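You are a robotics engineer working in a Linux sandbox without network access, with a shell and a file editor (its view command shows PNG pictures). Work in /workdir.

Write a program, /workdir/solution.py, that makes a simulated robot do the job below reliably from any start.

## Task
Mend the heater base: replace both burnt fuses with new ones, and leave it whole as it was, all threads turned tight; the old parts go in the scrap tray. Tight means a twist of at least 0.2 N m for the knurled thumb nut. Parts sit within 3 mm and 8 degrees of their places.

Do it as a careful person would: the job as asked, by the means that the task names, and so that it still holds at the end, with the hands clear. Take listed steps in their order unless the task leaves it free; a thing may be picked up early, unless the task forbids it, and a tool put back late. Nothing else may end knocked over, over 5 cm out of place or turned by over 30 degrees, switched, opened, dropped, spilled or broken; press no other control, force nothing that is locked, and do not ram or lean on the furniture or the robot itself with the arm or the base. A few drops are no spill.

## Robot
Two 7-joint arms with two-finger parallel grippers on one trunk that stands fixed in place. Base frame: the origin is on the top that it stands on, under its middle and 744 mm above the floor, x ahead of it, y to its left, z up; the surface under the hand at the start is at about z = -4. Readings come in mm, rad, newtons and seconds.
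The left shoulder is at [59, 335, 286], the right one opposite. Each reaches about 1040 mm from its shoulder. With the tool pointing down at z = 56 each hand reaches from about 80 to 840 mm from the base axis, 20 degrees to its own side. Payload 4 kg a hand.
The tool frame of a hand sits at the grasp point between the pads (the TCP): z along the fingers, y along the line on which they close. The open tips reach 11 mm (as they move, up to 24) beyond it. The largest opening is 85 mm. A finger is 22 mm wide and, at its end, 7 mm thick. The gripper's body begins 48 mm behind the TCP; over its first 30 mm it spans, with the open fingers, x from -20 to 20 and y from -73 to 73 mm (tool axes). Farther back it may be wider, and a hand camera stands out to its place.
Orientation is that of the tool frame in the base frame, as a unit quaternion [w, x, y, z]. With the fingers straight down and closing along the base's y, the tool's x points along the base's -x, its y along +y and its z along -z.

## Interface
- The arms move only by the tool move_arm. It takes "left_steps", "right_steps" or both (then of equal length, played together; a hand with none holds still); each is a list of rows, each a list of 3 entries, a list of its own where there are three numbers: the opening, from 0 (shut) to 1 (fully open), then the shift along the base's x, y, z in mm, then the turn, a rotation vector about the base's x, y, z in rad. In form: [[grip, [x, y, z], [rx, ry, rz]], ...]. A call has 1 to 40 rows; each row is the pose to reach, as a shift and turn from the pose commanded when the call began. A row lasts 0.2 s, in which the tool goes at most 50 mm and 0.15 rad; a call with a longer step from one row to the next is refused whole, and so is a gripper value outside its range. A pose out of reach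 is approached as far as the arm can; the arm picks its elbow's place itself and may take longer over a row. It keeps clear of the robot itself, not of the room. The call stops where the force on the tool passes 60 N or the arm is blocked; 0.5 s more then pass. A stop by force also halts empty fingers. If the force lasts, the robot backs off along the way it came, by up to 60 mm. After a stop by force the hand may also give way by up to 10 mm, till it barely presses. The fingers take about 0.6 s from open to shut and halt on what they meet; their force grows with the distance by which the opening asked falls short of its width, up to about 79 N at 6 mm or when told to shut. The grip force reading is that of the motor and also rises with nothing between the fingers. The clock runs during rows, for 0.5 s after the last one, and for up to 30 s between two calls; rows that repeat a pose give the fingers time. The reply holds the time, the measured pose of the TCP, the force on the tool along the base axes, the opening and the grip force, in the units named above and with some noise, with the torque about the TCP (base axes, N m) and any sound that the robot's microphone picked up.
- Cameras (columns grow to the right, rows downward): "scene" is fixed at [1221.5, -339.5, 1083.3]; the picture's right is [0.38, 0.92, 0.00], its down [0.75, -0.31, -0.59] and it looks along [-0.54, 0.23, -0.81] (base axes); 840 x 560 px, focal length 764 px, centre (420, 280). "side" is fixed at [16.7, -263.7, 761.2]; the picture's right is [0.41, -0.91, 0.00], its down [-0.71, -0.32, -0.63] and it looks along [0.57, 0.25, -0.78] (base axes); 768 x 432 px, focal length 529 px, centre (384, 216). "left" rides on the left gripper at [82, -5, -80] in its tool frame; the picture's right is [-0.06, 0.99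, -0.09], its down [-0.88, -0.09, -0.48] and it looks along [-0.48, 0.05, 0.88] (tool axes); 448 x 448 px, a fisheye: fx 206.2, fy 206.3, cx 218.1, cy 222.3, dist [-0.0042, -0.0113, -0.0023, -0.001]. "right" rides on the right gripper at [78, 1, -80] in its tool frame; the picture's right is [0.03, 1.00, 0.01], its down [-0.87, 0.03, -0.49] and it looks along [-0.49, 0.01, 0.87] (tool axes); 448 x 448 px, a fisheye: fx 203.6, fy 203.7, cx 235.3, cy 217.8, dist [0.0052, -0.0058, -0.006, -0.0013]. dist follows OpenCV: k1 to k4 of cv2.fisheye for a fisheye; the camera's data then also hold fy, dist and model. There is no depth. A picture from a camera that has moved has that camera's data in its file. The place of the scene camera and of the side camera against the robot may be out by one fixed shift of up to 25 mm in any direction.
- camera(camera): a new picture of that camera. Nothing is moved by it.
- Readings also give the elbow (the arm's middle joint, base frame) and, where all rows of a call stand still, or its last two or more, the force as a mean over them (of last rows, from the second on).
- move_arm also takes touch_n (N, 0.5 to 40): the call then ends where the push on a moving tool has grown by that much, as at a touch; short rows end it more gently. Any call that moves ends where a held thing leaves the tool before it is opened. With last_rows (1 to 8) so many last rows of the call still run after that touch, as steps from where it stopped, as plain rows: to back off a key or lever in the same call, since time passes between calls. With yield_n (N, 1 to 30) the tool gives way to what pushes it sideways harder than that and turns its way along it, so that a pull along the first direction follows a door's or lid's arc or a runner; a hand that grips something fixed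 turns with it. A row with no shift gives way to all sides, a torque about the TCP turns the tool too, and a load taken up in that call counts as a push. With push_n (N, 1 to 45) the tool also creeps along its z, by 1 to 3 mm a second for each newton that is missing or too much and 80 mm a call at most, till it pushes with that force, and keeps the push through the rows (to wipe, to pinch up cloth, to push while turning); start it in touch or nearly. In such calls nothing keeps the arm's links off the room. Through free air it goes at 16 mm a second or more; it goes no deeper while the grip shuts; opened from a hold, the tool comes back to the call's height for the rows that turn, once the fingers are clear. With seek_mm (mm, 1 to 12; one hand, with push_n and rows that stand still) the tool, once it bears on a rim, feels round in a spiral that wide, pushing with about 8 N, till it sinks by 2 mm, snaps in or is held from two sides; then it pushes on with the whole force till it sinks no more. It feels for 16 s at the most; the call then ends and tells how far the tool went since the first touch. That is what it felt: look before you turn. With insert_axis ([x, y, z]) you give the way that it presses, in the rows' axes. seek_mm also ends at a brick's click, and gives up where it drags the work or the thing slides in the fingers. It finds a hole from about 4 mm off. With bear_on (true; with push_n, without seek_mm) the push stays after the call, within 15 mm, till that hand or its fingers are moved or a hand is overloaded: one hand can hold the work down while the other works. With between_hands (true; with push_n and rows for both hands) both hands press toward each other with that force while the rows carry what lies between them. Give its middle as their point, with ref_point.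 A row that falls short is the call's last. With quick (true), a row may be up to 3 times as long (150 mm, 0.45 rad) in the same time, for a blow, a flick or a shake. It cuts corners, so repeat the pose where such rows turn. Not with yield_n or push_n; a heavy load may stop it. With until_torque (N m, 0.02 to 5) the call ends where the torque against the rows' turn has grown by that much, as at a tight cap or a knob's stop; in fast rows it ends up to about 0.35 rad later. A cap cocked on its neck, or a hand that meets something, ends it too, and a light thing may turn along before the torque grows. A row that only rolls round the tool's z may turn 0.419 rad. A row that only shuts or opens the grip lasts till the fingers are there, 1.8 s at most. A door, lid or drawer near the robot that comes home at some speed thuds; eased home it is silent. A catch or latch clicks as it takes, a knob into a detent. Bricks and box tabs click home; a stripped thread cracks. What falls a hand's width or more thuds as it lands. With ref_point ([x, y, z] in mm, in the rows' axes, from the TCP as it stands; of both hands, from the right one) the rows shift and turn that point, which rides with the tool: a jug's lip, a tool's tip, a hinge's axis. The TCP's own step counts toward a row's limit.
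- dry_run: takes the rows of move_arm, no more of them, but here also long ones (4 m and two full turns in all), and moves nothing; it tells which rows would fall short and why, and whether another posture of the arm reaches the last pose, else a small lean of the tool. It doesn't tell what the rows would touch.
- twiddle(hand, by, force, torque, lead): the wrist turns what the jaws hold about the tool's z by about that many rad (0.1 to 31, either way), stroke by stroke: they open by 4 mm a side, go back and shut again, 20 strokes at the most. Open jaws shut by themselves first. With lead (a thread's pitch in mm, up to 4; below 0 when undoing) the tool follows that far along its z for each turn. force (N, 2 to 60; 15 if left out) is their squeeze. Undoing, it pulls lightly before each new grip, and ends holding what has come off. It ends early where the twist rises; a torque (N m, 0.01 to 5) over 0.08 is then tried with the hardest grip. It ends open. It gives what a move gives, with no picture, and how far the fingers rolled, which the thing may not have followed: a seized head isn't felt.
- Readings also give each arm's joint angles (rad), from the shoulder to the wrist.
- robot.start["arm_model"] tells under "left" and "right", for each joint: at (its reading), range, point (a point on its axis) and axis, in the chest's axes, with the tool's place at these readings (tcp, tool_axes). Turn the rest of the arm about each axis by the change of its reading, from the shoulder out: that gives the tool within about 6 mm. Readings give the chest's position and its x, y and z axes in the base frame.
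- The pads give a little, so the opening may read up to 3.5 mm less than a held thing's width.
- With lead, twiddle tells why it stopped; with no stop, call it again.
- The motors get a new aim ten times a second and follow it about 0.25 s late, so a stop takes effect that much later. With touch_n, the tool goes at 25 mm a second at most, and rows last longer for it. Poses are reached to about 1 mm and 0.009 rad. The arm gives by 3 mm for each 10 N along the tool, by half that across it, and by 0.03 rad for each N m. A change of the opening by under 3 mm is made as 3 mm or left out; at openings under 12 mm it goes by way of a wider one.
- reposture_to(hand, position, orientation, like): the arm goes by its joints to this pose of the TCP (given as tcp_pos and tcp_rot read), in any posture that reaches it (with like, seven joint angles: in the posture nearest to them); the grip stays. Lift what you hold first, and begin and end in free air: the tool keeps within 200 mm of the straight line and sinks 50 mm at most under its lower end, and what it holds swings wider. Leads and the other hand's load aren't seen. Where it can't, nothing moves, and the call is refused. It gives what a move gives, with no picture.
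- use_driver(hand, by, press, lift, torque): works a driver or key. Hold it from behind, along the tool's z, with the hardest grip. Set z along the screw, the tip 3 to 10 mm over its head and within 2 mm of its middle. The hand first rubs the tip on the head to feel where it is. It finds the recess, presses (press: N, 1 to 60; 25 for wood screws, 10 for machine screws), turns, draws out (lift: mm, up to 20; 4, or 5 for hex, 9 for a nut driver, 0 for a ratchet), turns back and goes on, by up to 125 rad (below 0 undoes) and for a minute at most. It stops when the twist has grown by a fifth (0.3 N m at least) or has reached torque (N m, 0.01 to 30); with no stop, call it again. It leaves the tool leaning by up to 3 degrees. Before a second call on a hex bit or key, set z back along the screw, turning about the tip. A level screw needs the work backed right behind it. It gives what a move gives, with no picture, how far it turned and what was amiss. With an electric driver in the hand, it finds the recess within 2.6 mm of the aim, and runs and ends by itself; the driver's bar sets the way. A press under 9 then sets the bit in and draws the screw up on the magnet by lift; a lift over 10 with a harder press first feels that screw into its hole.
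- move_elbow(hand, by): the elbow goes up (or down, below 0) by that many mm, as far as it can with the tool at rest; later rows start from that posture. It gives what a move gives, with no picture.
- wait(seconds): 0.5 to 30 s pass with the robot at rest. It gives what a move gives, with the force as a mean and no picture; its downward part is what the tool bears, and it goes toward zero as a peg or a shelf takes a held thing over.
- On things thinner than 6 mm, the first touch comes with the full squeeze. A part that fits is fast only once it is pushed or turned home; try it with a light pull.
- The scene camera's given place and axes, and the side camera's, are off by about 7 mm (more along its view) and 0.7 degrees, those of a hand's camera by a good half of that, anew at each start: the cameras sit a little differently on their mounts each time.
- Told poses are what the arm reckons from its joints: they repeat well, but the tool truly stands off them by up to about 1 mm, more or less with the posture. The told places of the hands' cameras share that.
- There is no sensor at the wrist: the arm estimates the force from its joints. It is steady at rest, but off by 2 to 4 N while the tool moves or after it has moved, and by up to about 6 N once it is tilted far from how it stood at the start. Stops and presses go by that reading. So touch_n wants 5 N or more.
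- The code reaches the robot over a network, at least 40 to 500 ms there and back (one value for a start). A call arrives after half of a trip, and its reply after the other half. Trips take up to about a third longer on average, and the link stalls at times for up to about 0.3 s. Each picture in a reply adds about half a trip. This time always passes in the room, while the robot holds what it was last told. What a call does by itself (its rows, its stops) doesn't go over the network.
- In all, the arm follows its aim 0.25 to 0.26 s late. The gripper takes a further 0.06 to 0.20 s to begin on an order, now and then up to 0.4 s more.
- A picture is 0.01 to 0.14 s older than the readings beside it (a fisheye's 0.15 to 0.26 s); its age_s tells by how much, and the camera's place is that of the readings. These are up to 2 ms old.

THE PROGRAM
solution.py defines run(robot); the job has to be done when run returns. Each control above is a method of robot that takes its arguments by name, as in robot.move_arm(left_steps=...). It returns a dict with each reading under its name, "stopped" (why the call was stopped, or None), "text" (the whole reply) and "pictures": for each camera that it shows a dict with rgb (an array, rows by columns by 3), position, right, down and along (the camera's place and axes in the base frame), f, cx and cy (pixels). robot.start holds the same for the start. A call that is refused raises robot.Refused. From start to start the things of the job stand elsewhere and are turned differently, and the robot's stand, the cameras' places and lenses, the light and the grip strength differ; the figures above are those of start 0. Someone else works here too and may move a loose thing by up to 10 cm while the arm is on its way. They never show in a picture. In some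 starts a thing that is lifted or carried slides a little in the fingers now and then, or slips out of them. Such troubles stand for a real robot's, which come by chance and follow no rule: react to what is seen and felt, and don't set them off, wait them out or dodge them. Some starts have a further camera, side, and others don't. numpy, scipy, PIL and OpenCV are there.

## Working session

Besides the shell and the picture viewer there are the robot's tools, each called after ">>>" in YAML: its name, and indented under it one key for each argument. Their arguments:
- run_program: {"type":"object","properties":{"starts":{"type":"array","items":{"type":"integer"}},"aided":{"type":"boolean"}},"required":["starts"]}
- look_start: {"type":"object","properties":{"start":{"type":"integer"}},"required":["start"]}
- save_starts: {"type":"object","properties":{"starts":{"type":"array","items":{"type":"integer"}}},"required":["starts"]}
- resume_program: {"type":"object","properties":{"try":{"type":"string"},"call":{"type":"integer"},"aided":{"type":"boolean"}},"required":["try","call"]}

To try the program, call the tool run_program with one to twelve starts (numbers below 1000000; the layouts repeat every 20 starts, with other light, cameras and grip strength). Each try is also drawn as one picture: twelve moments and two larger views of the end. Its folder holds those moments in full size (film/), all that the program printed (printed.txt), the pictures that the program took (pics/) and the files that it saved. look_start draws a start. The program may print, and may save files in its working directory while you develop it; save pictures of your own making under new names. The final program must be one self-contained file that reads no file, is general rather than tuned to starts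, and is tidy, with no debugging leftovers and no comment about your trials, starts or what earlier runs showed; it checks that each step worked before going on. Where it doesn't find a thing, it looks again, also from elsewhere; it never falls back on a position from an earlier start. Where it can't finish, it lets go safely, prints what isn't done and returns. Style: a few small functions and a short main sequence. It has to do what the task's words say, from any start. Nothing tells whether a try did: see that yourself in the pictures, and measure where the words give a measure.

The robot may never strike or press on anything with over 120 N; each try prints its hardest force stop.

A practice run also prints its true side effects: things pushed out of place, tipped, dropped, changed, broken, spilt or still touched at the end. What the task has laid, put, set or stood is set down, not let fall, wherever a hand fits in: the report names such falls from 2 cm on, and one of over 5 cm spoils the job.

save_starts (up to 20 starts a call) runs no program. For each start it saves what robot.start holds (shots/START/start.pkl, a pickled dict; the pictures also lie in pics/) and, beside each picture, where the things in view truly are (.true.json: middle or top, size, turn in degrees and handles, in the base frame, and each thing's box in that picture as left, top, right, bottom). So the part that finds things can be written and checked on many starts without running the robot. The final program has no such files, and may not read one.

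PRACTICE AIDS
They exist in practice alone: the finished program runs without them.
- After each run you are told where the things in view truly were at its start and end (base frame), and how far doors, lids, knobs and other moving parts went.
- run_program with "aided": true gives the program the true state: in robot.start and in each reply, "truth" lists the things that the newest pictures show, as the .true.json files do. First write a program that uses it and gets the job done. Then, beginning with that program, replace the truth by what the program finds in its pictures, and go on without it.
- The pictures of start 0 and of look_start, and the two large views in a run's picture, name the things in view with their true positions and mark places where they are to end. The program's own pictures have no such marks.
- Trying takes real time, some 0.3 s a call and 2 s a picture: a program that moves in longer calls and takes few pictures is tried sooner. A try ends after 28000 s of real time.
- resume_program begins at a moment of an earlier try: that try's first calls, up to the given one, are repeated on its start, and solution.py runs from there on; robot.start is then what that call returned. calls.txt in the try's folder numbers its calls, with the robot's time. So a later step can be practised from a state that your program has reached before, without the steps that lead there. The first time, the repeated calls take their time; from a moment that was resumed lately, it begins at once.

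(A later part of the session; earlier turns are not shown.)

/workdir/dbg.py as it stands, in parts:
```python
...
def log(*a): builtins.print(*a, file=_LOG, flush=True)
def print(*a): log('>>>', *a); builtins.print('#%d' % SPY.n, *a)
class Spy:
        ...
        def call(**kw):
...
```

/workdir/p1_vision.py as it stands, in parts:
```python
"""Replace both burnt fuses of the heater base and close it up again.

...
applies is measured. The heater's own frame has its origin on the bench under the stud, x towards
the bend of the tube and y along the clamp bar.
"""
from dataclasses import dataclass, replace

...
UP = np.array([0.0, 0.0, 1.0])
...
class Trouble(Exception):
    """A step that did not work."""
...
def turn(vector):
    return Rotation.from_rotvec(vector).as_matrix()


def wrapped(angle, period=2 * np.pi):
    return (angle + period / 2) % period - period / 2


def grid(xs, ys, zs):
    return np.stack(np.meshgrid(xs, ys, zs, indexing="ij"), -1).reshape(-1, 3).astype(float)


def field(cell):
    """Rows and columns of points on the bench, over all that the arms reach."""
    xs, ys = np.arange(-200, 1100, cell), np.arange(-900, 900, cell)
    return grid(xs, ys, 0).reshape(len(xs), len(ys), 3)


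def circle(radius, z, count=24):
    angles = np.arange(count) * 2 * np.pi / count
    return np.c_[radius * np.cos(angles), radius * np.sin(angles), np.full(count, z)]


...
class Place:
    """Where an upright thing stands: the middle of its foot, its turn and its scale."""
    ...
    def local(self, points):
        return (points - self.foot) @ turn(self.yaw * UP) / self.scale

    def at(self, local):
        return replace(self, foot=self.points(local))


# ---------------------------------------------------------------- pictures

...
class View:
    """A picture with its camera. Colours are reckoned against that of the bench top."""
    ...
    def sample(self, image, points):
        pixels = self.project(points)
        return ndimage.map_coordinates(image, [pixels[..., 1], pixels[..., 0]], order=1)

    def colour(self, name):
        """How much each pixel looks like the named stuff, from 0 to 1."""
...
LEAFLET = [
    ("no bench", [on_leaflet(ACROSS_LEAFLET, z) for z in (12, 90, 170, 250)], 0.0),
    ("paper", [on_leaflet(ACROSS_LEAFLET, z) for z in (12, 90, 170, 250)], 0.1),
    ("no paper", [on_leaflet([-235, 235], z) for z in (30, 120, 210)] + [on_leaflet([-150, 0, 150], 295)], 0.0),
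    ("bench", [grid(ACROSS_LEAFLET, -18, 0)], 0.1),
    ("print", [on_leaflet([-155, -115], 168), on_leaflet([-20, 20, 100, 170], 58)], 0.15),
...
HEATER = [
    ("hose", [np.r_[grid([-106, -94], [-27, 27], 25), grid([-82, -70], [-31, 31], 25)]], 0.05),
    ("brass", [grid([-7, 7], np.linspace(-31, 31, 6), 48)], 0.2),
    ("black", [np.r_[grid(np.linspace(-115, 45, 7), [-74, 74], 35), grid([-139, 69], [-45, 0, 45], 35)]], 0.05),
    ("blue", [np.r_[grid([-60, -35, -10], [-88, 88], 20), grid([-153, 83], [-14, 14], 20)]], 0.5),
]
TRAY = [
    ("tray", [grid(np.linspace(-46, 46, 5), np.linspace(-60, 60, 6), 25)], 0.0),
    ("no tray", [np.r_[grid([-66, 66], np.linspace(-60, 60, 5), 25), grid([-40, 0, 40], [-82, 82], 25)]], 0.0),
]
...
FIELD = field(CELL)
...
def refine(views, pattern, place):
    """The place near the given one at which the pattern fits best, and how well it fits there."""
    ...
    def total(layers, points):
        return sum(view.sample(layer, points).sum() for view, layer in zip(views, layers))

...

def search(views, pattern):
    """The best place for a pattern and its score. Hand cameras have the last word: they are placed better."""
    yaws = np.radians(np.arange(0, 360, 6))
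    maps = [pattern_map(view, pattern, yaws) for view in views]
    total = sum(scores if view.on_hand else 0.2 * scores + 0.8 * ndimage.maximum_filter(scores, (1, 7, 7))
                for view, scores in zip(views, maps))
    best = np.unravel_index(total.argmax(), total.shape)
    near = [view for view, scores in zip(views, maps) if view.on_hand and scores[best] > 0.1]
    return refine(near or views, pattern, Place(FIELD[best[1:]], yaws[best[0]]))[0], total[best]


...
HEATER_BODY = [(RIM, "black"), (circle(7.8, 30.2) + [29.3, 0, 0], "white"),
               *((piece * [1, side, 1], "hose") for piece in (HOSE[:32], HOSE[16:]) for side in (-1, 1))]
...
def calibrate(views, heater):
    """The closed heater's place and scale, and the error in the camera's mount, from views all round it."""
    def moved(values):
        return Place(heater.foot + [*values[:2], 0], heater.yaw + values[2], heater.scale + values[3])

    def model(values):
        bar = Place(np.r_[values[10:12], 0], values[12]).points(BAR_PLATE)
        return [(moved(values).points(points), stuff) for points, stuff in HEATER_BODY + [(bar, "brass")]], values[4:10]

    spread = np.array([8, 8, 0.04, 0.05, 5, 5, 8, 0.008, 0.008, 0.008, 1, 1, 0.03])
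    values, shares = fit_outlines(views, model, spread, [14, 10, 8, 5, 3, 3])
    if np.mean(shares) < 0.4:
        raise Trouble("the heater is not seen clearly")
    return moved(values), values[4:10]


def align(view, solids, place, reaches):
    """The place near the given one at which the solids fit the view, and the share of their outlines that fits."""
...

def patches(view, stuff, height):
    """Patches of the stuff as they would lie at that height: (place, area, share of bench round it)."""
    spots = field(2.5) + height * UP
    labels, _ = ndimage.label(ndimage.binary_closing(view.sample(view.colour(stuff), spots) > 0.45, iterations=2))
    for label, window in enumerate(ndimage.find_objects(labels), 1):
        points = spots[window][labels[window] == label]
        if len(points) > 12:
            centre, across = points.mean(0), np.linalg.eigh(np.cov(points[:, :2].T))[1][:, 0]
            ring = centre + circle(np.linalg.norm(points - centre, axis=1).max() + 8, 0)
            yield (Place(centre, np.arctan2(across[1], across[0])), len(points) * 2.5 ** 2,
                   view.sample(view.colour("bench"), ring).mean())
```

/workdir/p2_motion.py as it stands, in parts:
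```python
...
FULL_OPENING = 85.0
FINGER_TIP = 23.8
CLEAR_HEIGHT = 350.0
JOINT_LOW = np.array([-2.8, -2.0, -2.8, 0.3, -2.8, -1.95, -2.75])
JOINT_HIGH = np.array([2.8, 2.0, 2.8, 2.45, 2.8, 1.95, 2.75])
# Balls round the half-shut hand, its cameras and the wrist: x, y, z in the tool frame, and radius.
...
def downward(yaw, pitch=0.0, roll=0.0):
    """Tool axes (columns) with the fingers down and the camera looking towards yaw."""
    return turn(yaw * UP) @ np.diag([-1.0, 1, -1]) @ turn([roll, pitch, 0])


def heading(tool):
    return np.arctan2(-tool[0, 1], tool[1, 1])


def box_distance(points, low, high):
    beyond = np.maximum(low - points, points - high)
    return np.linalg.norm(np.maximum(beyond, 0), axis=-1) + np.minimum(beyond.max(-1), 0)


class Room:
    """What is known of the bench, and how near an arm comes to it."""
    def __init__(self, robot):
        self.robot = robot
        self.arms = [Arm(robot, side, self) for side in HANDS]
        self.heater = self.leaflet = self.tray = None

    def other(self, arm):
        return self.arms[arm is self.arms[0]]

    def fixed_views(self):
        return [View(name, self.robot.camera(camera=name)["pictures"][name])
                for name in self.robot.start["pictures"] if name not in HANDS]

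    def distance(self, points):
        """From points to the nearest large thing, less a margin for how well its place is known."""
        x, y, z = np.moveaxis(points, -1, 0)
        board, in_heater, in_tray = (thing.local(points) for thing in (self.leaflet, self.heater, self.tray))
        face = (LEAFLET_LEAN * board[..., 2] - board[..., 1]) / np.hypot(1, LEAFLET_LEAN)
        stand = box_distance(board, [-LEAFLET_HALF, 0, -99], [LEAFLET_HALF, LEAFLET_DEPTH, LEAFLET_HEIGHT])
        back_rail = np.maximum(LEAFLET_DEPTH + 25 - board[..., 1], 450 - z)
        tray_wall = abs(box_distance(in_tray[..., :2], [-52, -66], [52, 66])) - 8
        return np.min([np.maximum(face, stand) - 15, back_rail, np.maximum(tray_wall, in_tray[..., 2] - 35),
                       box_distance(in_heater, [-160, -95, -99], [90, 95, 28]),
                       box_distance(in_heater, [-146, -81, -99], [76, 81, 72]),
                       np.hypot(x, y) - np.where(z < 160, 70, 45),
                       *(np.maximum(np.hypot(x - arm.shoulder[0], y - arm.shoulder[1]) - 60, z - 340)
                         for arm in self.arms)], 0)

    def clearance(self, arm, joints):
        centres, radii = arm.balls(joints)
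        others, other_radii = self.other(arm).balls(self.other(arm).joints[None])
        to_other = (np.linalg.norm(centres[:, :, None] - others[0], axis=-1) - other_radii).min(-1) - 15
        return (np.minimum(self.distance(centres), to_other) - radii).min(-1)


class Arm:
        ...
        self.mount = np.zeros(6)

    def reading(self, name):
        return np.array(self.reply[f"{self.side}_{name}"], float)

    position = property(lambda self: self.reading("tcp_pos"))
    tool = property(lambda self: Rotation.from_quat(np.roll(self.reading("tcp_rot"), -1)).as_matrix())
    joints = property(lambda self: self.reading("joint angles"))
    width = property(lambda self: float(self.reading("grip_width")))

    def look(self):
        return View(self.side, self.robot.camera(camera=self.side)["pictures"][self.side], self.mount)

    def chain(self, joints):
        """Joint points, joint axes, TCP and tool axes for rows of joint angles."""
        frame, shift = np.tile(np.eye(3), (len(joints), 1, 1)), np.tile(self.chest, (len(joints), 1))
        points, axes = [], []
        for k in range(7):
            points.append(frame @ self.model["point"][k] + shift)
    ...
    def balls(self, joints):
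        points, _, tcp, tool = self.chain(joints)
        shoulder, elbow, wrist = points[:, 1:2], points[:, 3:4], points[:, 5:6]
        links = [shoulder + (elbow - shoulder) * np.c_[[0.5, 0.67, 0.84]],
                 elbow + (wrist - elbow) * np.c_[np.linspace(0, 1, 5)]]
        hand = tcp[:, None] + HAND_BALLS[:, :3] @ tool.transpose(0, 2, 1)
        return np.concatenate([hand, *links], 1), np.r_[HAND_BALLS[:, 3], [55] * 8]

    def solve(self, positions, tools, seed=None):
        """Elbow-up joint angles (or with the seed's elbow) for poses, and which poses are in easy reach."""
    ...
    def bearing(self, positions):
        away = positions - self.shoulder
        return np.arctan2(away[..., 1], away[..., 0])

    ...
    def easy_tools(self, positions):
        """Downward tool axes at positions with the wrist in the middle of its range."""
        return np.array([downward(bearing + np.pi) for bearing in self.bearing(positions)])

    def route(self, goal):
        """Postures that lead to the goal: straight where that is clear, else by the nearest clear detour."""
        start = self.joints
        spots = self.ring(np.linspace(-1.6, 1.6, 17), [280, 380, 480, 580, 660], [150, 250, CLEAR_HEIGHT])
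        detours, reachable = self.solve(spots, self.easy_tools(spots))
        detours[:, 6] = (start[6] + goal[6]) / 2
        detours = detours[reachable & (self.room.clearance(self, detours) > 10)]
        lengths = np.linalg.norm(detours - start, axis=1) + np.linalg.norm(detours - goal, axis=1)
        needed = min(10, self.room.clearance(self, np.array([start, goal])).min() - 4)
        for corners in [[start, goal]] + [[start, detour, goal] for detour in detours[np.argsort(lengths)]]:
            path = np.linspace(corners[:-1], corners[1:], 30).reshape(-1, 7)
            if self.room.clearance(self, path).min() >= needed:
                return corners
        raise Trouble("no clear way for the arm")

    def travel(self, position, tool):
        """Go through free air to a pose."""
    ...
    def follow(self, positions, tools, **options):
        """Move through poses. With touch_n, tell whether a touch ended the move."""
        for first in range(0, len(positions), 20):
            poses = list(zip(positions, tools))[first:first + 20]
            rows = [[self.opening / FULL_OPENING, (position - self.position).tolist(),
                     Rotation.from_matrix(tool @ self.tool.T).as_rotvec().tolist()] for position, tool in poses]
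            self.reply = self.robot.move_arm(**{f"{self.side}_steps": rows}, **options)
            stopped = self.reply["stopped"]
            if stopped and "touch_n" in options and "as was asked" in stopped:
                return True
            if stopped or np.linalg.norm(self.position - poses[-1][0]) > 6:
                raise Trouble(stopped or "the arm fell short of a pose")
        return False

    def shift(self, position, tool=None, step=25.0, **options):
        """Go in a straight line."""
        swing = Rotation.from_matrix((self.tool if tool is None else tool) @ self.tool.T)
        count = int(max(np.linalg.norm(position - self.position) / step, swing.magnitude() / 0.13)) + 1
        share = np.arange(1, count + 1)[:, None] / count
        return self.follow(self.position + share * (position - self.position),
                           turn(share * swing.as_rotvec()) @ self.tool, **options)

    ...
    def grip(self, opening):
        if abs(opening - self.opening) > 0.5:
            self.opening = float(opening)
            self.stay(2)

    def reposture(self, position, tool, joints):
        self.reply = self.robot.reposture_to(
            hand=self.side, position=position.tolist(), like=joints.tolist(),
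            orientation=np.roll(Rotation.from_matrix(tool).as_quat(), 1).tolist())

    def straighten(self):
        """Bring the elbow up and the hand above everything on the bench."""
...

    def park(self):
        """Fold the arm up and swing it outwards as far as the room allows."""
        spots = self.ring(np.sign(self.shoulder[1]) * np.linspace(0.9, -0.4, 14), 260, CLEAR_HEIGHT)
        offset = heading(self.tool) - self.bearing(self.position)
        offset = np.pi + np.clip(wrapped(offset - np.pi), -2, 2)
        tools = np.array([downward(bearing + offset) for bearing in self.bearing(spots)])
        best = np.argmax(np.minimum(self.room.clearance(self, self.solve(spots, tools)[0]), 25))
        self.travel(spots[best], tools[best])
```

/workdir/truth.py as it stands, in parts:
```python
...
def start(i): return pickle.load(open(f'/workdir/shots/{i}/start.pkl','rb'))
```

View /workdir/tmp/a.png

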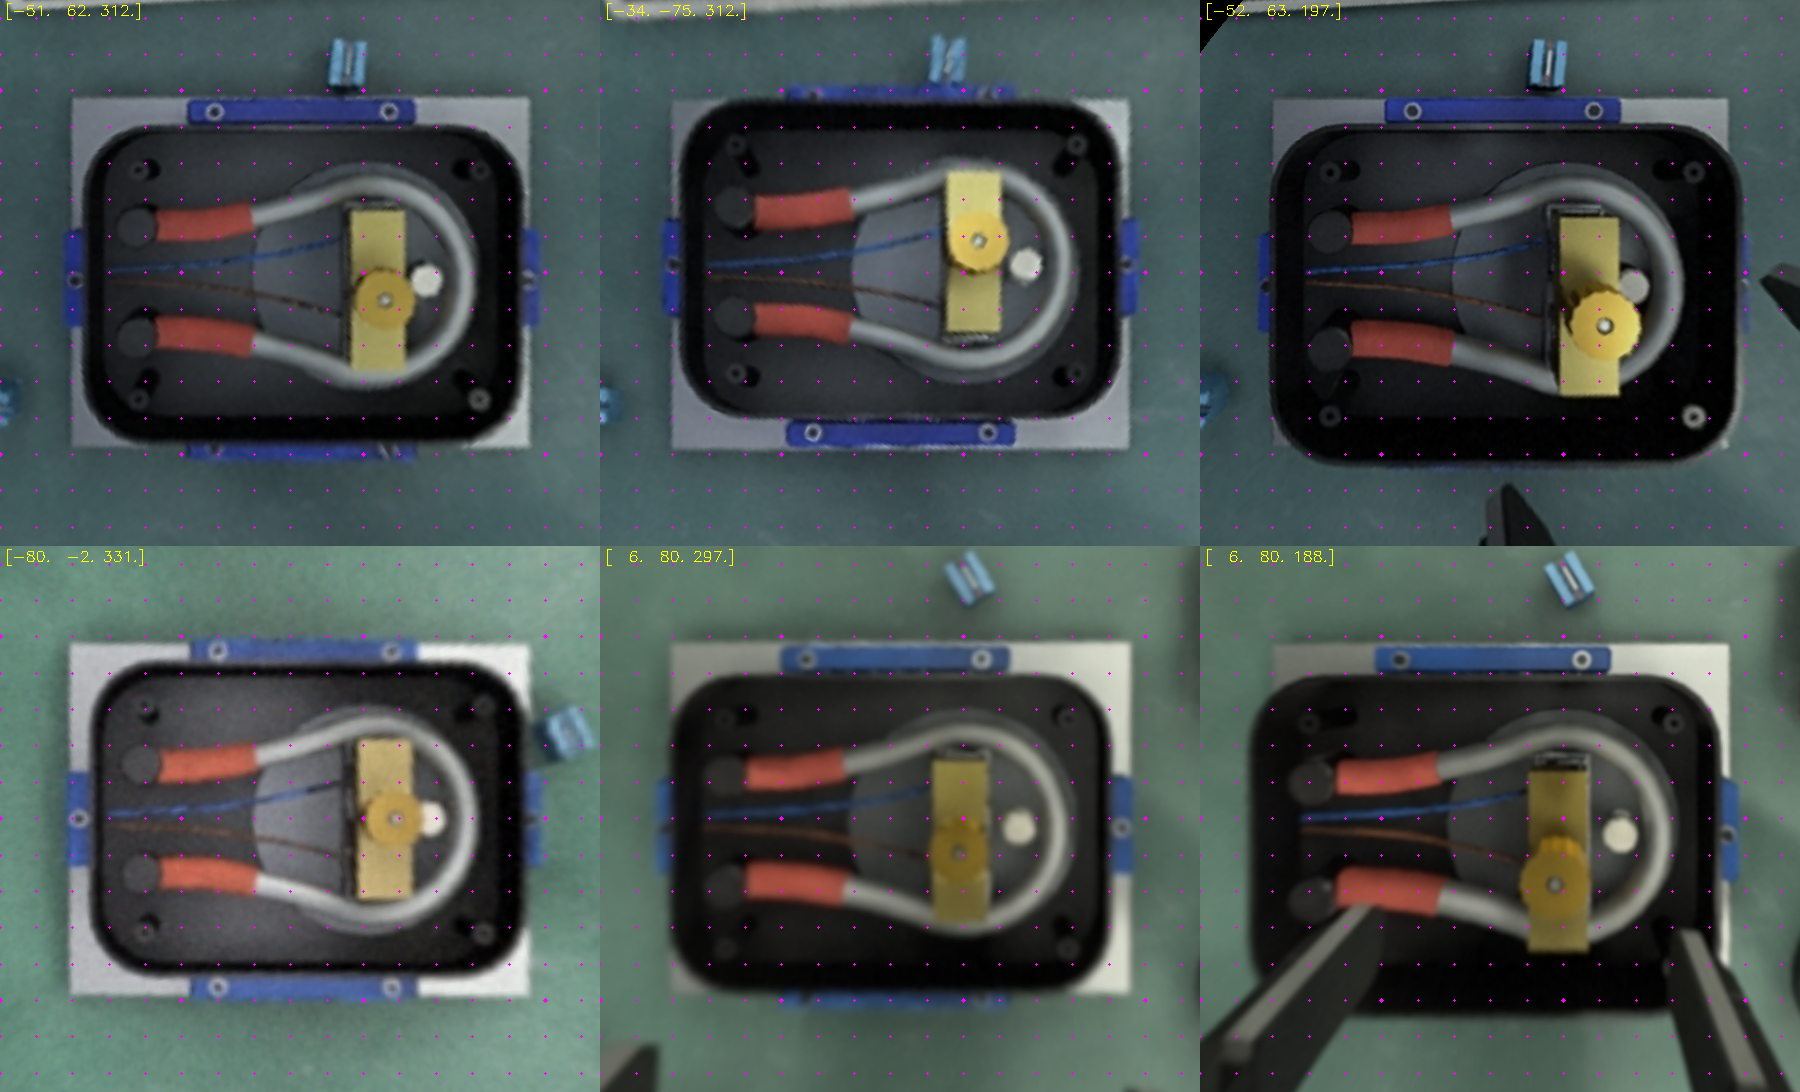

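```bash
cd /workdir && python - <<'E'
s=open('p1_vision.py').read()
i=s.index('def patches')
s=s[:i]+'''def patches(view, stuff, height, distance):
    """Patches of the stuff as they would lie at that height: (place, area, share of bench round it).

    What lies on or behind a large thing, whose distance from points is given, is left out.
    """
    spots = field(2.5) + height * UP
    found = view.sample(view.colour(stuff), spots) > 0.45
    rays = (view.position - spots[found]) / (view.position[2] - height)
    found[found] = distance(spots[found] + np.geomspace(4, 250, 16)[:, None, None] * rays - 4 * rays).min(0) > 2
    labels, _ = ndimage.label(ndimage.binary_closing(found, iterations=2))
    for label, window in enumerate(ndimage.find_objects(labels), 1):
        points = spots[window][labels[window] == label]
        if len(points) > 20:
            centre, across = points.mean(0), np.linalg.eigh(np.cov(points[:, :2].T))[1][:, 0]
            ring = centre + circle(np.linalg.norm(points - centre, axis=1).max() + 8, 0)
            yield (Place(centre, np.arctan2(across[1], across[0])), len(points) * 2.5 ** 2,
                   view.sample(view.colour("bench"), ring).mean())
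'''
s=s.replace('''def search(views, pattern):
    """The best place for a pattern and its score. Hand cameras have the last word: they are placed better."""
''','''def search(views, pattern, facing=None):
    """The best place for a pattern and its score. Hand cameras have the last word: they are placed better."""
''').replace('''    best = np.unravel_index(total.argmax(), total.shape)
''','''    if facing is not None:
        ahead = facing - FIELD
        total *= np.sin(yaws[:, None, None] - np.arctan2(ahead[..., 1], ahead[..., 0])) > 0.5
    best = np.unravel_index(total.argmax(), total.shape)
''')
open('p1_vision.py','w').write(s)

s=open('p2_motion.py').read()
s=s.replace('''                       box_distance(in_heater, [-160, -95, -99], [90, 95, 28]),
                       box_distance(in_heater, [-146, -81, -99], [76, 81, 72]),
''','''                       box_distance(in_heater, [-161, -96, -99], [91, 96, 26]),
                       box_distance(in_heater, [-146, -81, -99], [76, 81, 42]),
                       box_distance(in_heater, [-35, -45, -99], [35, 45, 74]),
''')
s=s.replace('''    def clearance(self, arm, joints):
        centres, radii = arm.balls(joints)
        others, other_radii = self.other(arm).balls(self.other(arm).joints[None])
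        to_other = (np.linalg.norm(centres[:, :, None] - others[0], axis=-1) - other_radii).min(-1) - 15
        return (np.minimum(self.distance(centres), to_other) - radii).min(-1)
''','''    def clearance(self, arm, joints, other_joints=()):
        """For each posture of the arm, how far it keeps from the large things and the other arm's postures."""
        centres, radii = arm.balls(joints)
        distance = self.distance(centres)
        for posture in other_joints:
            others, other_radii = self.other(arm).balls(posture[None])
            apart = np.linalg.norm(centres[:, :, None] - others[0], axis=-1) - other_radii
            distance = np.minimum(distance, apart.min(-1) - 15)
        return (distance - radii).min(-1)
''')
s=s.replace('''        start = self.joints
        spots''','''        start, other = self.joints, [self.room.other(self).joints]
        spots''').replace("self.room.clearance(self, detours)","self.room.clearance(self, detours, other)").replace("np.array([start, goal])).min()","np.array([start, goal]), other).min()").replace("self.room.clearance(self, path)","self.room.clearance(self, path, other)")
i=s.index('    def park(self)')
s=s[:i]+'''    def give_way(self, postures):
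        """Fold the arm up and swing it outwards if the other arm's postures come near it."""
        spots = self.ring(np.sign(self.shoulder[1]) * np.linspace(1.1, -1.1, 23), [260, 400], CLEAR_HEIGHT)
        offset = heading(self.tool) - self.bearing(self.position)
        offset = np.pi + np.clip(wrapped(offset - np.pi), -2, 2)
        tools = np.array([downward(bearing + offset) for bearing in self.bearing(spots)])
        now, *parked = self.room.clearance(self, np.vstack([self.joints, self.solve(spots, tools)[0]]), postures)
        best = np.argmax(np.minimum(parked, 40))
        if now < min(parked[best], 40) - 10:
            self.travel(spots[best], tools[best])

    def approach(self, position, tool):
        """Travel to a pose once the other arm has made room."""
        self.room.other(self).give_way(np.linspace(self.joints, self.solve(position, tool)[0][0], 8))
        self.travel(position, tool)

    def lower(self, position, tool, lead_in, beyond=0.0):
        """Go down to a pose in stages, each of which corrects the last; tell whether a touch ended that."""
        return any(self.shift(position + height * UP, tool, step, touch_n=TOUCH)
                   for height, step in ((lead_in + 14, 5), (lead_in + 4, 5), (-beyond, 2.5)))
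'''
s=s.replace("CLEAR_HEIGHT = 350.0\n","CLEAR_HEIGHT = 350.0\nTOUCH = 7.0\n")
s=s.replace('''    def look(self):''','''    def call(self, control, **arguments):
        try:
            self.reply = getattr(self.robot, control)(**arguments)
        except self.robot.Refused as refusal:
            raise Trouble(f"{control} was refused: {refusal}") from None
        return self.reply["stopped"] or ""

    def look(self):''')
s=s.replace('''            self.reply = self.robot.move_arm(**{f"{self.side}_steps": rows}, **options)
            stopped = self.reply["stopped"]
            if stopped and "touch_n" in options and''','''            stopped = self.call("move_arm", **{f"{self.side}_steps": rows}, **options)
            if "touch_n" in options and''')
s=s.replace('''        self.reply = self.robot.move_arm(
            **{f"{self.side}_steps": [[self.opening / FULL_OPENING, [0, 0, 0], [0, 0, 0]]] * rows}, **options)
''','''        row = [self.opening / FULL_OPENING, [0, 0, 0], [0, 0, 0]]
        return self.call("move_arm", **{f"{self.side}_steps": [row] * rows}, **options)
''')
s=s.replace('''        self.reply = self.robot.reposture_to(
            hand=self.side, position=position.tolist(), like=joints.tolist(),
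            orientation=np.roll(Rotation.from_matrix(tool).as_quat(), 1).tolist())
''','''        self.call("reposture_to", hand=self.side, position=position.tolist(), like=joints.tolist(),
                  orientation=np.roll(Rotation.from_matrix(tool).as_quat(), 1).tolist())
''')
s=s.replace('''    width = property(lambda self: float(self.reading("grip_width")))
''','''    width = property(lambda self: float(self.reading("grip_width")))
    holding = property(lambda self: self.width > max(self.opening + 1.2, 5))
''')
s=s.replace("self.heater = self.leaflet = self.tray = None","self.heater = self.leaflet = self.tray = self.fitter = None\n        self.views = []")
s=s.replace('''        return View(self.side, self.robot.camera(camera=self.side)["pictures"][self.side], self.mount)
''','''        view = View(self.side, self.robot.camera(camera=self.side)["pictures"][self.side], self.mount)
        self.room.views = [view, *self.room.views[:9]]
        return view
''')
open('p2_motion.py','w').write(s)
E
cat > p3_job.py <<'E'


# ---------------------------------------------------------------- finding and holding parts

HOVER = 55.0
PITCHES = (0.0, 0.2, -0.2, 0.35, -0.35, 0.5, 0.65)
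ANY_YAW = np.arange(12) * np.pi / 6


@dataclass(eq=False)
class Part:
    """A small part. It is gripped across its x, with the fingertips at tips over its foot."""
    name: str
    stuff: str
    outline: np.ndarray
    tips: float
    lead_in: float
    seat: tuple
    seated: bool = True
    place: Place = None
    hold: np.ndarray = None

    size = property(lambda self: np.ptp(self.outline, axis=0))


def fuses(name, stuff, seated):
    return [Part(name, stuff, grid([-9, 9], [-12, 12], [0, 18]), 8.5, 6, (0, y, 32), seated) for y in (-24, 24)]


def grip_point(part, place, tool):
    tips = max(part.tips * place.scale, 2.5 + 11 * abs(tool[2, 0]))
    return place.foot + tips * UP - FINGER_TIP * tool[:, 2]


def best_tool(room, arms, point, yaws, pitches=(0.0,), least=-np.inf):
    """The arm and tool axes that reach point(tool) most easily with at least that clearance, or None."""
    leans = np.repeat(pitches, len(yaws))
    tools = np.array([downward(yaw, pitch) for pitch in pitches for yaw in yaws])
    points, choices = np.array([point(tool) for tool in tools]), []
    for arm in arms:
        (low, low_reached), (high, high_reached) = (arm.solve(points + rise * UP, tools) for rise in (0, HOVER))
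        below, above = room.clearance(arm, low), room.clearance(arm, high)
        cost = (10 * abs(leans) + 0.3 * np.linalg.norm(high - arm.joints, axis=1) + 0.1 * high[:, 6] ** 2
                - 0.5 * np.minimum(above, 12) - 0.5 * np.clip(below, -10, 5) + 5 * (arm is not room.fitter))
        choices += [(cost[k], arm, tools[k]) for k in np.flatnonzero(low_reached & high_reached & (below > least))]
    return min(choices, key=lambda choice: choice[0])[1:] if choices else None


def on_bench(room, point, yaw=0.0):
    return Place(np.r_[point[:2], room.heater.foot[2]], yaw, room.heater.scale)


def sightings(room, view, part):
    """Places on the bench where the view shows something like the part, the likeliest first."""
    width, length, height = part.size * room.heater.scale
    found = [(round(around, 1), on_bench(room, patch.foot, patch.yaw)) for patch, area, around
             in patches(view, part.stuff, room.heater.foot[2] + height / 2, room.distance)
             if around > 0.25 and 0.55 * width * length < area < (width + 1.6 * height) * (length + 0.4 * height)]
    return [place for _, place in sorted(found, key=lambda sighting: -sighting[0])]


def close_look(room, part, guess):
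    """The exact place of the part, if it lies near the guess."""
    for _ in range(3):
        choice = best_tool(room, room.arms, lambda tool: guess.foot + 65 * UP, ANY_YAW, PITCHES, 0)
        if not choice:
            return None
        arm, tool = choice
        arm.approach(guess.foot + 120 * UP, tool)
        view = arm.look()
        near = sorted(sightings(room, view, part), key=lambda place: np.linalg.norm(place.foot - guess.foot))
        if not near or np.linalg.norm(near[0].foot - guess.foot) > 150:
            return None
        if np.linalg.norm(near[0].foot - guess.foot) < 40:
            place, share = max((align(view, [(part.outline, part.stuff)], replace(near[0], yaw=near[0].yaw + yaw), [6, 4, 3, 3])
                                for yaw in ANY_YAW[:6]), key=lambda fit: fit[1])
            log("close", part.name, place, share, truth(part.name, place))
            return place if share > 0.45 else None
        guess = near[0]
    return None


def looks(room):
    """Views of the bench: the latest ones, those of the fixed cameras, then new ones from all over."""
    yield from room.views[:3]
    yield from room.fixed_views()
    for arm in room.arms:
        spots = arm.ring(np.linspace(-1.2, 1.2, 4), [300, 560], 300)
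        tools = arm.easy_tools(spots)
        for k in np.flatnonzero(room.clearance(arm, arm.solve(spots, tools)[0]) > 15):
            arm.approach(spots[k], tools[k])
            yield arm.look()
        yield from room.fixed_views()


def locate(room, part):
    """Find a loose part: where it was last, else wherever a camera shows its like."""
    tried = []
    guesses = (guess for view in looks(room) for guess in sightings(room, view, part)[:2])
    for guess in chain([part.place] if part.place else [], guesses):
        if all(np.linalg.norm(guess.foot - foot) > 30 for foot in tried):
            tried.append(guess.foot)
            place = close_look(room, part, guess)
            if place:
                return place
    raise Trouble(f"the {part.name} is not found")


def free_spot(room, arms, near):
    """A bare piece of bench near a point, at which all these arms work at ease."""
    spots = FIELD + room.heater.foot[2] * UP
    views = room.views + room.fixed_views()
    bare = np.any([ndimage.minimum_filter(view.sample(view.colour("bench"), spots), 15) > 0.3 for view in views], 0)
    spots = spots[bare]
    reach = np.array([np.linalg.norm((spots - arm.shoulder)[:, :2], axis=1) for arm in arms])
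    lying = [np.linalg.norm(spots - part.place.foot, axis=1) - 30 for part in room.parts if part.place]
    room_left = np.min([room.distance(spots), room.distance(spots + 130 * UP) - 50, *lying], 0)
    cost = (np.linalg.norm(spots - near, axis=1) + 20 * np.maximum(abs(reach - 480) - 170, 0).sum(0)
            + 20 * np.maximum(70 - room_left, 0))
    if not len(spots):
        raise Trouble("no room on the bench")
    return on_bench(room, spots[cost.argmin()])


def seat_of(room, part):
    return room.heater.at(part.seat)


def hover_over_seat(room, part, point):
    """Bring the fitter's hand over the part's seat and measure the heater's place from there."""
    arm = room.fitter
    yaws = [arm.bearing(room.heater.foot) + np.pi] if part.name == "thumb nut" else room.heater.yaw + ANY_YAW[[3, 9]]
    choice = best_tool(room, [arm], point, yaws)
    if not choice:
        raise Trouble("the heater is out of reach")
    tool, before = choice[1], room.heater
    arm.approach(point(tool) + HOVER * UP, tool)
    view = arm.look()
    place, share = align(view, HEATER_BODY, room.heater, [5, 3, 3])
    log("heater", before.local(place.foot), place.yaw - before.yaw, share)
    if share < 0.3:
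        raise Trouble("the heater is not seen clearly")
    room.heater = place
    return turn((place.yaw - before.yaw) * UP) @ tool


def grasp(arm, part, place, tool):
    """From over the part, go down, grip it and lift it."""
    width = abs(place.local(place.foot + tool[:, 1]) * place.scale ** 2) @ part.size
    arm.grip(width + 12)
    if arm.lower(grip_point(part, place, tool), tool, part.size[2] - part.tips):
        raise Trouble(f"the fingers met something beside the {part.name}")
    arm.grip(width - 4.5)
    if abs(arm.width - width) > 2.5:
        raise Trouble(f"the fingers missed the {part.name}")
    part.hold = (place.foot - arm.position) @ arm.tool * [1, 0, 1]
    part.seated, part.place = False, place
    arm.shift(arm.position + (part.lead_in + 4) * UP, step=5)
    arm.shift(arm.position + (HOVER - part.lead_in - 4) * UP)


def take_loose(room, part, arm, tool):
    arm.grip(40)
    arm.approach(grip_point(part, part.place, tool) + HOVER * UP, tool)
    place, share = align(arm.look(), [(part.outline, part.stuff)], part.place, [8, 5, 3, 3])
    log("again", part.name, place, share, truth(part.name, place))
    if share < 0.35:
        raise Trouble(f"the {part.name} is no longer there")
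    if part.name == "thumb nut":
        place.yaw = part.place.yaw = heading(tool) + np.pi / 2
    grasp(arm, part, place, turn((place.yaw - part.place.yaw) * UP) @ tool)


def take(room, part):
    """Get the part into the fitter's hand, held as it goes into its seat."""
    def point(tool):
        return grip_point(part, seat_of(room, part) if part.seated else part.place, tool)

    if part.seated:
        room.fitter.grip(40)
        tool = hover_over_seat(room, part, point)
        return grasp(room.fitter, part, seat_of(room, part), tool)
    for _ in range(3):
        part.place = locate(room, part)
        square = best_tool(room, [room.fitter], point, part.place.yaw + ANY_YAW[[3, 9]], least=0)
        if square:
            return take_loose(room, part, *square)
        choice = best_tool(room, room.arms, point, part.place.yaw + ANY_YAW[::3], PITCHES, -8)
        if not choice:
            break
        take_loose(room, part, *choice)
        set_aside(room, choice[0], part)
    raise Trouble(f"the {part.name} can't be gripped where it lies")


def check_held(room, arm, part):
    part.place = on_bench(room, arm.position)
    if not arm.holding:
        raise Trouble(f"the {part.name} slipped out of the fingers")


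def release(arm):
    arm.grip(arm.width + 11)
    arm.shift(arm.position + HOVER * UP, step=12)


def set_down(room, arm, part, place, tool):
    point = place.foot - tool @ part.hold
    arm.approach(point + HOVER * UP, tool)
    check_held(room, arm, part)
    if not arm.lower(point, tool, 2, beyond=12) or arm.position[2] > point[2] + 15:
        raise Trouble(f"the {part.name} did not come to rest")
    check_held(room, arm, part)
    part.place = place
    release(arm)


def set_aside(room, arm, part):
    """Set the held part on the bench, upright as it was taken, where the fitter gets at it."""
    part.place = None
    place = free_spot(room, {arm, room.fitter}, (arm.position + room.heater.foot) / 2)
    choice = best_tool(room, [arm], lambda tool: place.foot - tool @ part.hold, heading(arm.tool) + ANY_YAW,
                       [np.arcsin(arm.tool[2, 0])], 0)
    if not choice:
        raise Trouble("no place to set a part down")
    set_down(room, arm, part, place, choice[1])


# ---------------------------------------------------------------- the steps of the job

def survey(room):
    """Find the large things and choose the arm that does the fitting."""
    views = [View(name, picture) for name, picture in room.robot.start["pictures"].items()]
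    for arm in room.arms:
        arm.straighten()
        views.append(arm.look())
    room.heater, room.tray = search(views, HEATER)[0], search(views, TRAY)[0]
    room.leaflet = search(views, LEAFLET, facing=room.heater.foot)[0]
    log(room.heater, room.tray, room.leaflet)

    def strain(arm):
        spot = room.heater.foot[None] + 150 * UP
        to_heater, to_tray = (np.linalg.norm((thing.foot - arm.shoulder)[:2]) for thing in (room.heater, room.tray))
        cramped = max(50 - room.clearance(arm, arm.solve(spot, arm.easy_tools(spot))[0])[0], 0)
        return (to_heater - 490) ** 2 + 0.2 * (to_tray - 490) ** 2 + 10 * cramped ** 2

    room.fitter = min(room.arms, key=strain)


def measure(room):
    """Feel the bench's height, and calibrate the fitter's camera on the heater."""
    arm, views = room.fitter, []
    easy = arm.bearing(room.heater.foot) + np.pi
    way = 2.0 * np.sign(wrapped(heading(arm.tool) - easy))
    for height, swing in ((230, 1), (230, 0), (230, -1), (125, -1), (125, 0), (125, 1)):
        arm.approach(room.heater.foot + height * UP, downward(easy + way * swing))
        views.append(arm.look())
    room.leaflet = refine(views[:3], LEAFLET, room.leaflet)[0]
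    spot = free_spot(room, [arm], room.heater.foot).foot + FINGER_TIP * UP
    arm.grip(25)
    arm.approach(spot + (HOVER + 20) * UP, arm.easy_tools(spot[None])[0])
    if not arm.lower(spot, arm.tool, 20, beyond=35):
        raise Trouble("the bench was not felt")
    room.heater.foot[2] = room.tray.foot[2] = arm.position[2] - FINGER_TIP
    arm.shift(arm.position + (HOVER + 20) * UP)
    room.heater, arm.mount = calibrate(views, refine(views[:3], HEATER, room.heater)[0])
    for view in views:
        view.mount = arm.mount
    log(room.heater, arm.mount, room.leaflet, truth("clamp", room.heater))


def unscrew(room, nut):
    arm = room.fitter
    arm.grip(40)
    tool = hover_over_seat(room, nut, lambda tool: grip_point(nut, seat_of(room, nut), tool))
    if arm.lower(grip_point(nut, seat_of(room, nut), tool) + UP, tool, 15):
        raise Trouble("the fingers met the thumb nut")
    for _ in range(8):
        if "come off" in arm.call("twiddle", hand=arm.side, by=-31, force=30, lead=-1):
            arm.opening, nut.seated = 0.0, False
            nut.hold = np.array([0, 0, FINGER_TIP + nut.tips])
            arm.shift(arm.position + 15 * UP, step=5)
            arm.shift(arm.position + 30 * UP)
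            return
        arm.opening = arm.width
    raise Trouble("the thumb nut does not come off")


def scrap(room, part):
    """Set the held part into the tray, which is sought afresh from above it."""
    arm = room.fitter
    for _ in range(4):
        place = room.tray.at([0, np.sign(part.seat[1]) * 25, 3.5])
        choice = best_tool(room, [arm], lambda tool: place.foot - tool @ part.hold, ANY_YAW, PITCHES, -5)
        if not choice:
            raise Trouble("the tray is out of reach")
        arm.approach(place.foot - choice[1] @ part.hold + 90 * UP, choice[1])
        tray, score = search([arm.look()], TRAY)
        log("tray", tray, score, truth("tray", tray))
        tray = Place(np.r_[tray.foot[:2], room.tray.foot[2]], room.tray.yaw + wrapped(tray.yaw - room.tray.yaw, np.pi), tray.scale)
        moved, room.tray = np.linalg.norm(tray.foot - room.tray.foot), tray
        if moved < 8:
            return set_down(room, arm, part, room.tray.at([0, np.sign(part.seat[1]) * 25, 3.5]), choice[1])
    raise Trouble("the tray is not found")


def fit(room, part):
    """Lower the held part onto its seat; tell how far above it the part has stopped."""
    arm = room.fitter
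    tool = hover_over_seat(room, part, lambda tool: seat_of(room, part).foot - tool @ part.hold)
    check_held(room, arm, part)
    point = seat_of(room, part).foot - tool @ part.hold
    arm.lower(point, tool, part.lead_in, beyond=6)
    log("fit", part.name, (arm.position - point) @ turn(room.heater.yaw * UP))
    return arm.position[2] - point[2]


def run(robot):
    room = Room(robot)
    nut = Part("thumb nut", "brass", np.r_[circle(13.2, 0), circle(13.2, 15)], 3, 15, (0, 0, 53))
    bar = Part("clamp bar", "brass", grid([-12.4, 12.4], [-37.7, 37.7], [0, 12]), 2.5, 24, (0, 0, 41))
    burnt, new = fuses("burnt fuse", "burnt", True), fuses("new fuse", "blue", False)
    room.parts = [nut, bar, *burnt, *new]
    survey(room)
    measure(room)
    arm = room.fitter
    unscrew(room, nut)
    set_aside(room, arm, nut)
    take(room, bar)
    set_aside(room, arm, bar)
    for part in burnt:
        take(room, part)
        scrap(room, part)
    for part in (*new, bar):
        take(room, part)
        if fit(room, part) > 2.5:
            raise Trouble("not seated")
        release(arm)
        part.seated, part.place = True, None
        arm.look()
    take(room, nut)
    fit(room, nut)
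    save(room)
E
sed -i 's/^from dataclasses import dataclass, replace/from dataclasses import dataclass, replace\nfrom itertools import chain/' p1_vision.py
cat >> dbg.py <<'E'
np.set_printoptions(suppress=True, precision=2, linewidth=200)
Place.__repr__ = lambda s: '<%s %.1f %.3f>' % (s.foot, np.degrees(s.yaw), s.scale)
def truth(name, place):
    T = [t for t in (SPY.truth or []) if name in t['name'] and 'centre' in t]
    if not T: return ''
    t = min(T, key=lambda t: np.linalg.norm((t['centre'] - place.foot)[:2]))
    return 'ERR %s %.0f tilt %s' % ((place.foot - t['centre'])[:2], np.degrees(wrapped(place.yaw - np.radians(t['yaw']), np.pi)), t.get('tilt'))
def save(room):
    log('STATE', repr(dict(heater=(room.heater.foot.tolist(), float(room.heater.yaw), float(room.heater.scale)), side=room.fitter.side, mount=room.fitter.mount.tolist())))
E
cat > build.sh <<'E'
cd /workdir && cat p1_vision.py p2_motion.py p3_job.py dbg.py > solution.py && python -c "import ast;ast.parse(open('solution.py').read())"
E
sh build.sh; python - <<'E'
exec(open('p1_vision.py').read()+open('p2_motion.py').read())
print(downward(0,.3), heading(downward(.5,.3)))
E
```

```text
[[-0.95533649  0.         -0.29552021]
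 [ 0.          1.          0.        ]
 [ 0.29552021  0.         -0.95533649]] 0.5
```

>>> run_program:
  starts: [4,7,16]
  aided: true

```text
start 4: the program crashed; ended at 411 s after 149 calls; force stops 0; side effects: cm fuse1 is still touched; picture: runs/010_start4/film.png
truly, at the start (base frame, mm): clamp bar middle [290.0, 80.0, 38.0], turned -139.0 degrees; new fuse middle [526.0, 295.0, 2.0], turned 7.0 degrees; new fuse middle [494.0, 106.0, 2.0], turned -4.0 degrees; knurled thumb nut middle [290.0, 80.0, 51.0], turned 46.0 degrees; burnt fuse middle [275.0, 98.0, 33.0], turned -139.0 degrees; scrap tray top [146.0, -54.0, -2.0], turned -132.0 degrees; leaflet middle [517.0, -80.0, 135.0], turned -141.0 degrees; coffee maker heater base middle [315.0, 102.0, 32.0], turned -139.0 degrees; scrap tray middle [146.0, -54.0, 9.0], turned -132.0 degrees
truly, at the end (base frame, mm): clamp bar middle [121.0, 163.0, -1.0], turned -109.0 degrees; new fuse middle [526.0, 295.0, 57.0], turned 3.0 degrees; new fuse middle [276.0, 98.0, 33.0], turned 41.0 degrees; knurled thumb nut middle [208.0, 236.0, 1.0], turned 107.0 degrees; burnt fuse middle [164.0, -68.0, 6.0], turned -150.0 degrees; burnt fuse middle [127.0, -36.0, 6.0], turned 121.0 degrees; scrap tray top [146.0, -54.0, -2.0], turned -132.0 degrees; coffee maker heater base middle [315.0, 102.0, 32.0], turned -139.0 degrees; leaflet middle [517.0, -80.0, 135.0], turned -141.0 degrees
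Traceback (most recent call last):
  File "solution.py", line 957, in run
    SPY = Spy(robot); _run(SPY)
                      ~~~~^^^^^
  File "solution.py", line 919, in run
    take(room, part)
    ~~~~^^^^^^^^^^^^
  File "solution.py", line 776, in take
    set_aside(room, choice[0], part)
    ~~~~~~~~~^^^^^^^^^^^^^^^^^^^^^^^
  File "solution.py", line 809, in set_aside
    raise Trouble("no place to set a part down")
<run_path>.Trouble: no place to set a part down

start 7: the program crashed; ended at 597 s after 199 calls; force stops 0; side effects: none; picture: runs/010_start7/film.png
truly, at the start (base frame, mm): clamp bar middle [418.0, 41.0, 42.0], turned -167.0 degrees; new fuse middle [604.0, 158.0, 4.0], turned 100.0 degrees; new fuse middle [452.0, -70.0, 4.0], turned -173.0 degrees; knurled thumb nut middle [418.0, 41.0, 58.0], turned 122.0 degrees; burnt fuse middle [412.0, 65.0, 36.0], turned -167.0 degrees; scrap tray top [173.0, -61.0, -1.0], turned -163.0 degrees; leaflet middle [460.0, -217.0, 134.0], turned -164.0 degrees; coffee maker heater base middle [452.0, 49.0, 36.0], turned -167.0 degrees; scrap tray middle [173.0, -61.0, 10.0], turned -163.0 degrees
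truly, at the end (base frame, mm): clamp bar middle [480.0, 228.0, 1.0], turned -137.0 degrees; new fuse middle [412.0, 65.0, 36.0], turned 13.0 degrees; new fuse middle [452.0, -70.0, 4.0], turned -173.0 degrees; knurled thumb nut middle [378.0, 206.0, 3.0], turned 145.0 degrees; burnt fuse middle [166.0, -42.0, 8.0], turned 180.0 degrees; burnt fuse middle [181.0, -85.0, 8.0], turned -180.0 degrees; scrap tray top [173.0, -61.0, -1.0], turned -163.0 degrees; coffee maker heater base middle [452.0, 49.0, 36.0], turned -167.0 degrees; scrap tray middle [173.0, -61.0, 10.0], turned -163.0 degrees
Traceback (most recent call last):
  File "solution.py", line 957, in run
    SPY = Spy(robot); _run(SPY)
                      ~~~~^^^^^
  File "solution.py", line 919, in run
    take(room, part)
    ~~~~^^^^^^^^^^^^
  File "solution.py", line 768, in take
    part.place = locate(room, part)
                 ~~~~~~^^^^^^^^^^^^
  File "solution.py", line 690, in locate
    raise Trouble(f"the {part.name} is not found")
<run_path>.Trouble: the new fuse is not found

start 16: the program ran to its end; ended at 568 s after 237 calls; force stops 0; side effects: cm nut is still touched; picture: runs/010_start16/film.png
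truly, at the start (base frame, mm): clamp bar middle [432.0, 38.0, 41.0], turned -173.0 degrees; new fuse middle [790.0, 50.0, 4.0], turned -1.0 degrees; new fuse middle [723.0, 23.0, 4.0], turned 153.0 degrees; knurled thumb nut middle [432.0, 38.0, 54.0], turned -173.0 degrees; burnt fuse middle [429.0, 62.0, 35.0], turned -173.0 degrees; scrap tray top [198.0, -81.0, -1.0], turned 171.0 degrees; leaflet middle [512.0, -220.0, 136.0], turned -171.0 degrees; coffee maker heater base middle [466.0, 43.0, 34.0], turned -173.0 degrees; scrap tray middle [198.0, -81.0, 10.0], turned 171.0 degrees
truly, at the end (base frame, mm): clamp bar middle [431.0, 37.0, 41.0], turned -173.0 degrees; new fuse middle [434.0, 14.0, 35.0], turned 7.0 degrees; new fuse middle [428.0, 61.0, 35.0], turned 7.0 degrees; knurled thumb nut middle [432.0, 38.0, 59.0], turned -39.0 degrees; burnt fuse middle [205.0, -57.0, 8.0], turned 180.0 degrees; burnt fuse middle [194.0, -108.0, 8.0], turned 180.0 degrees; scrap tray top [198.0, -81.0, -1.0], turned 171.0 degrees; coffee maker heater base middle [465.0, 42.0, 34.0], turned -172.0 degrees; leaflet middle [512.0, -220.0, 136.0], turned -171.0 degrees; scrap tray middle [198.0, -81.0, 10.0], turned 171.0 degrees
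```

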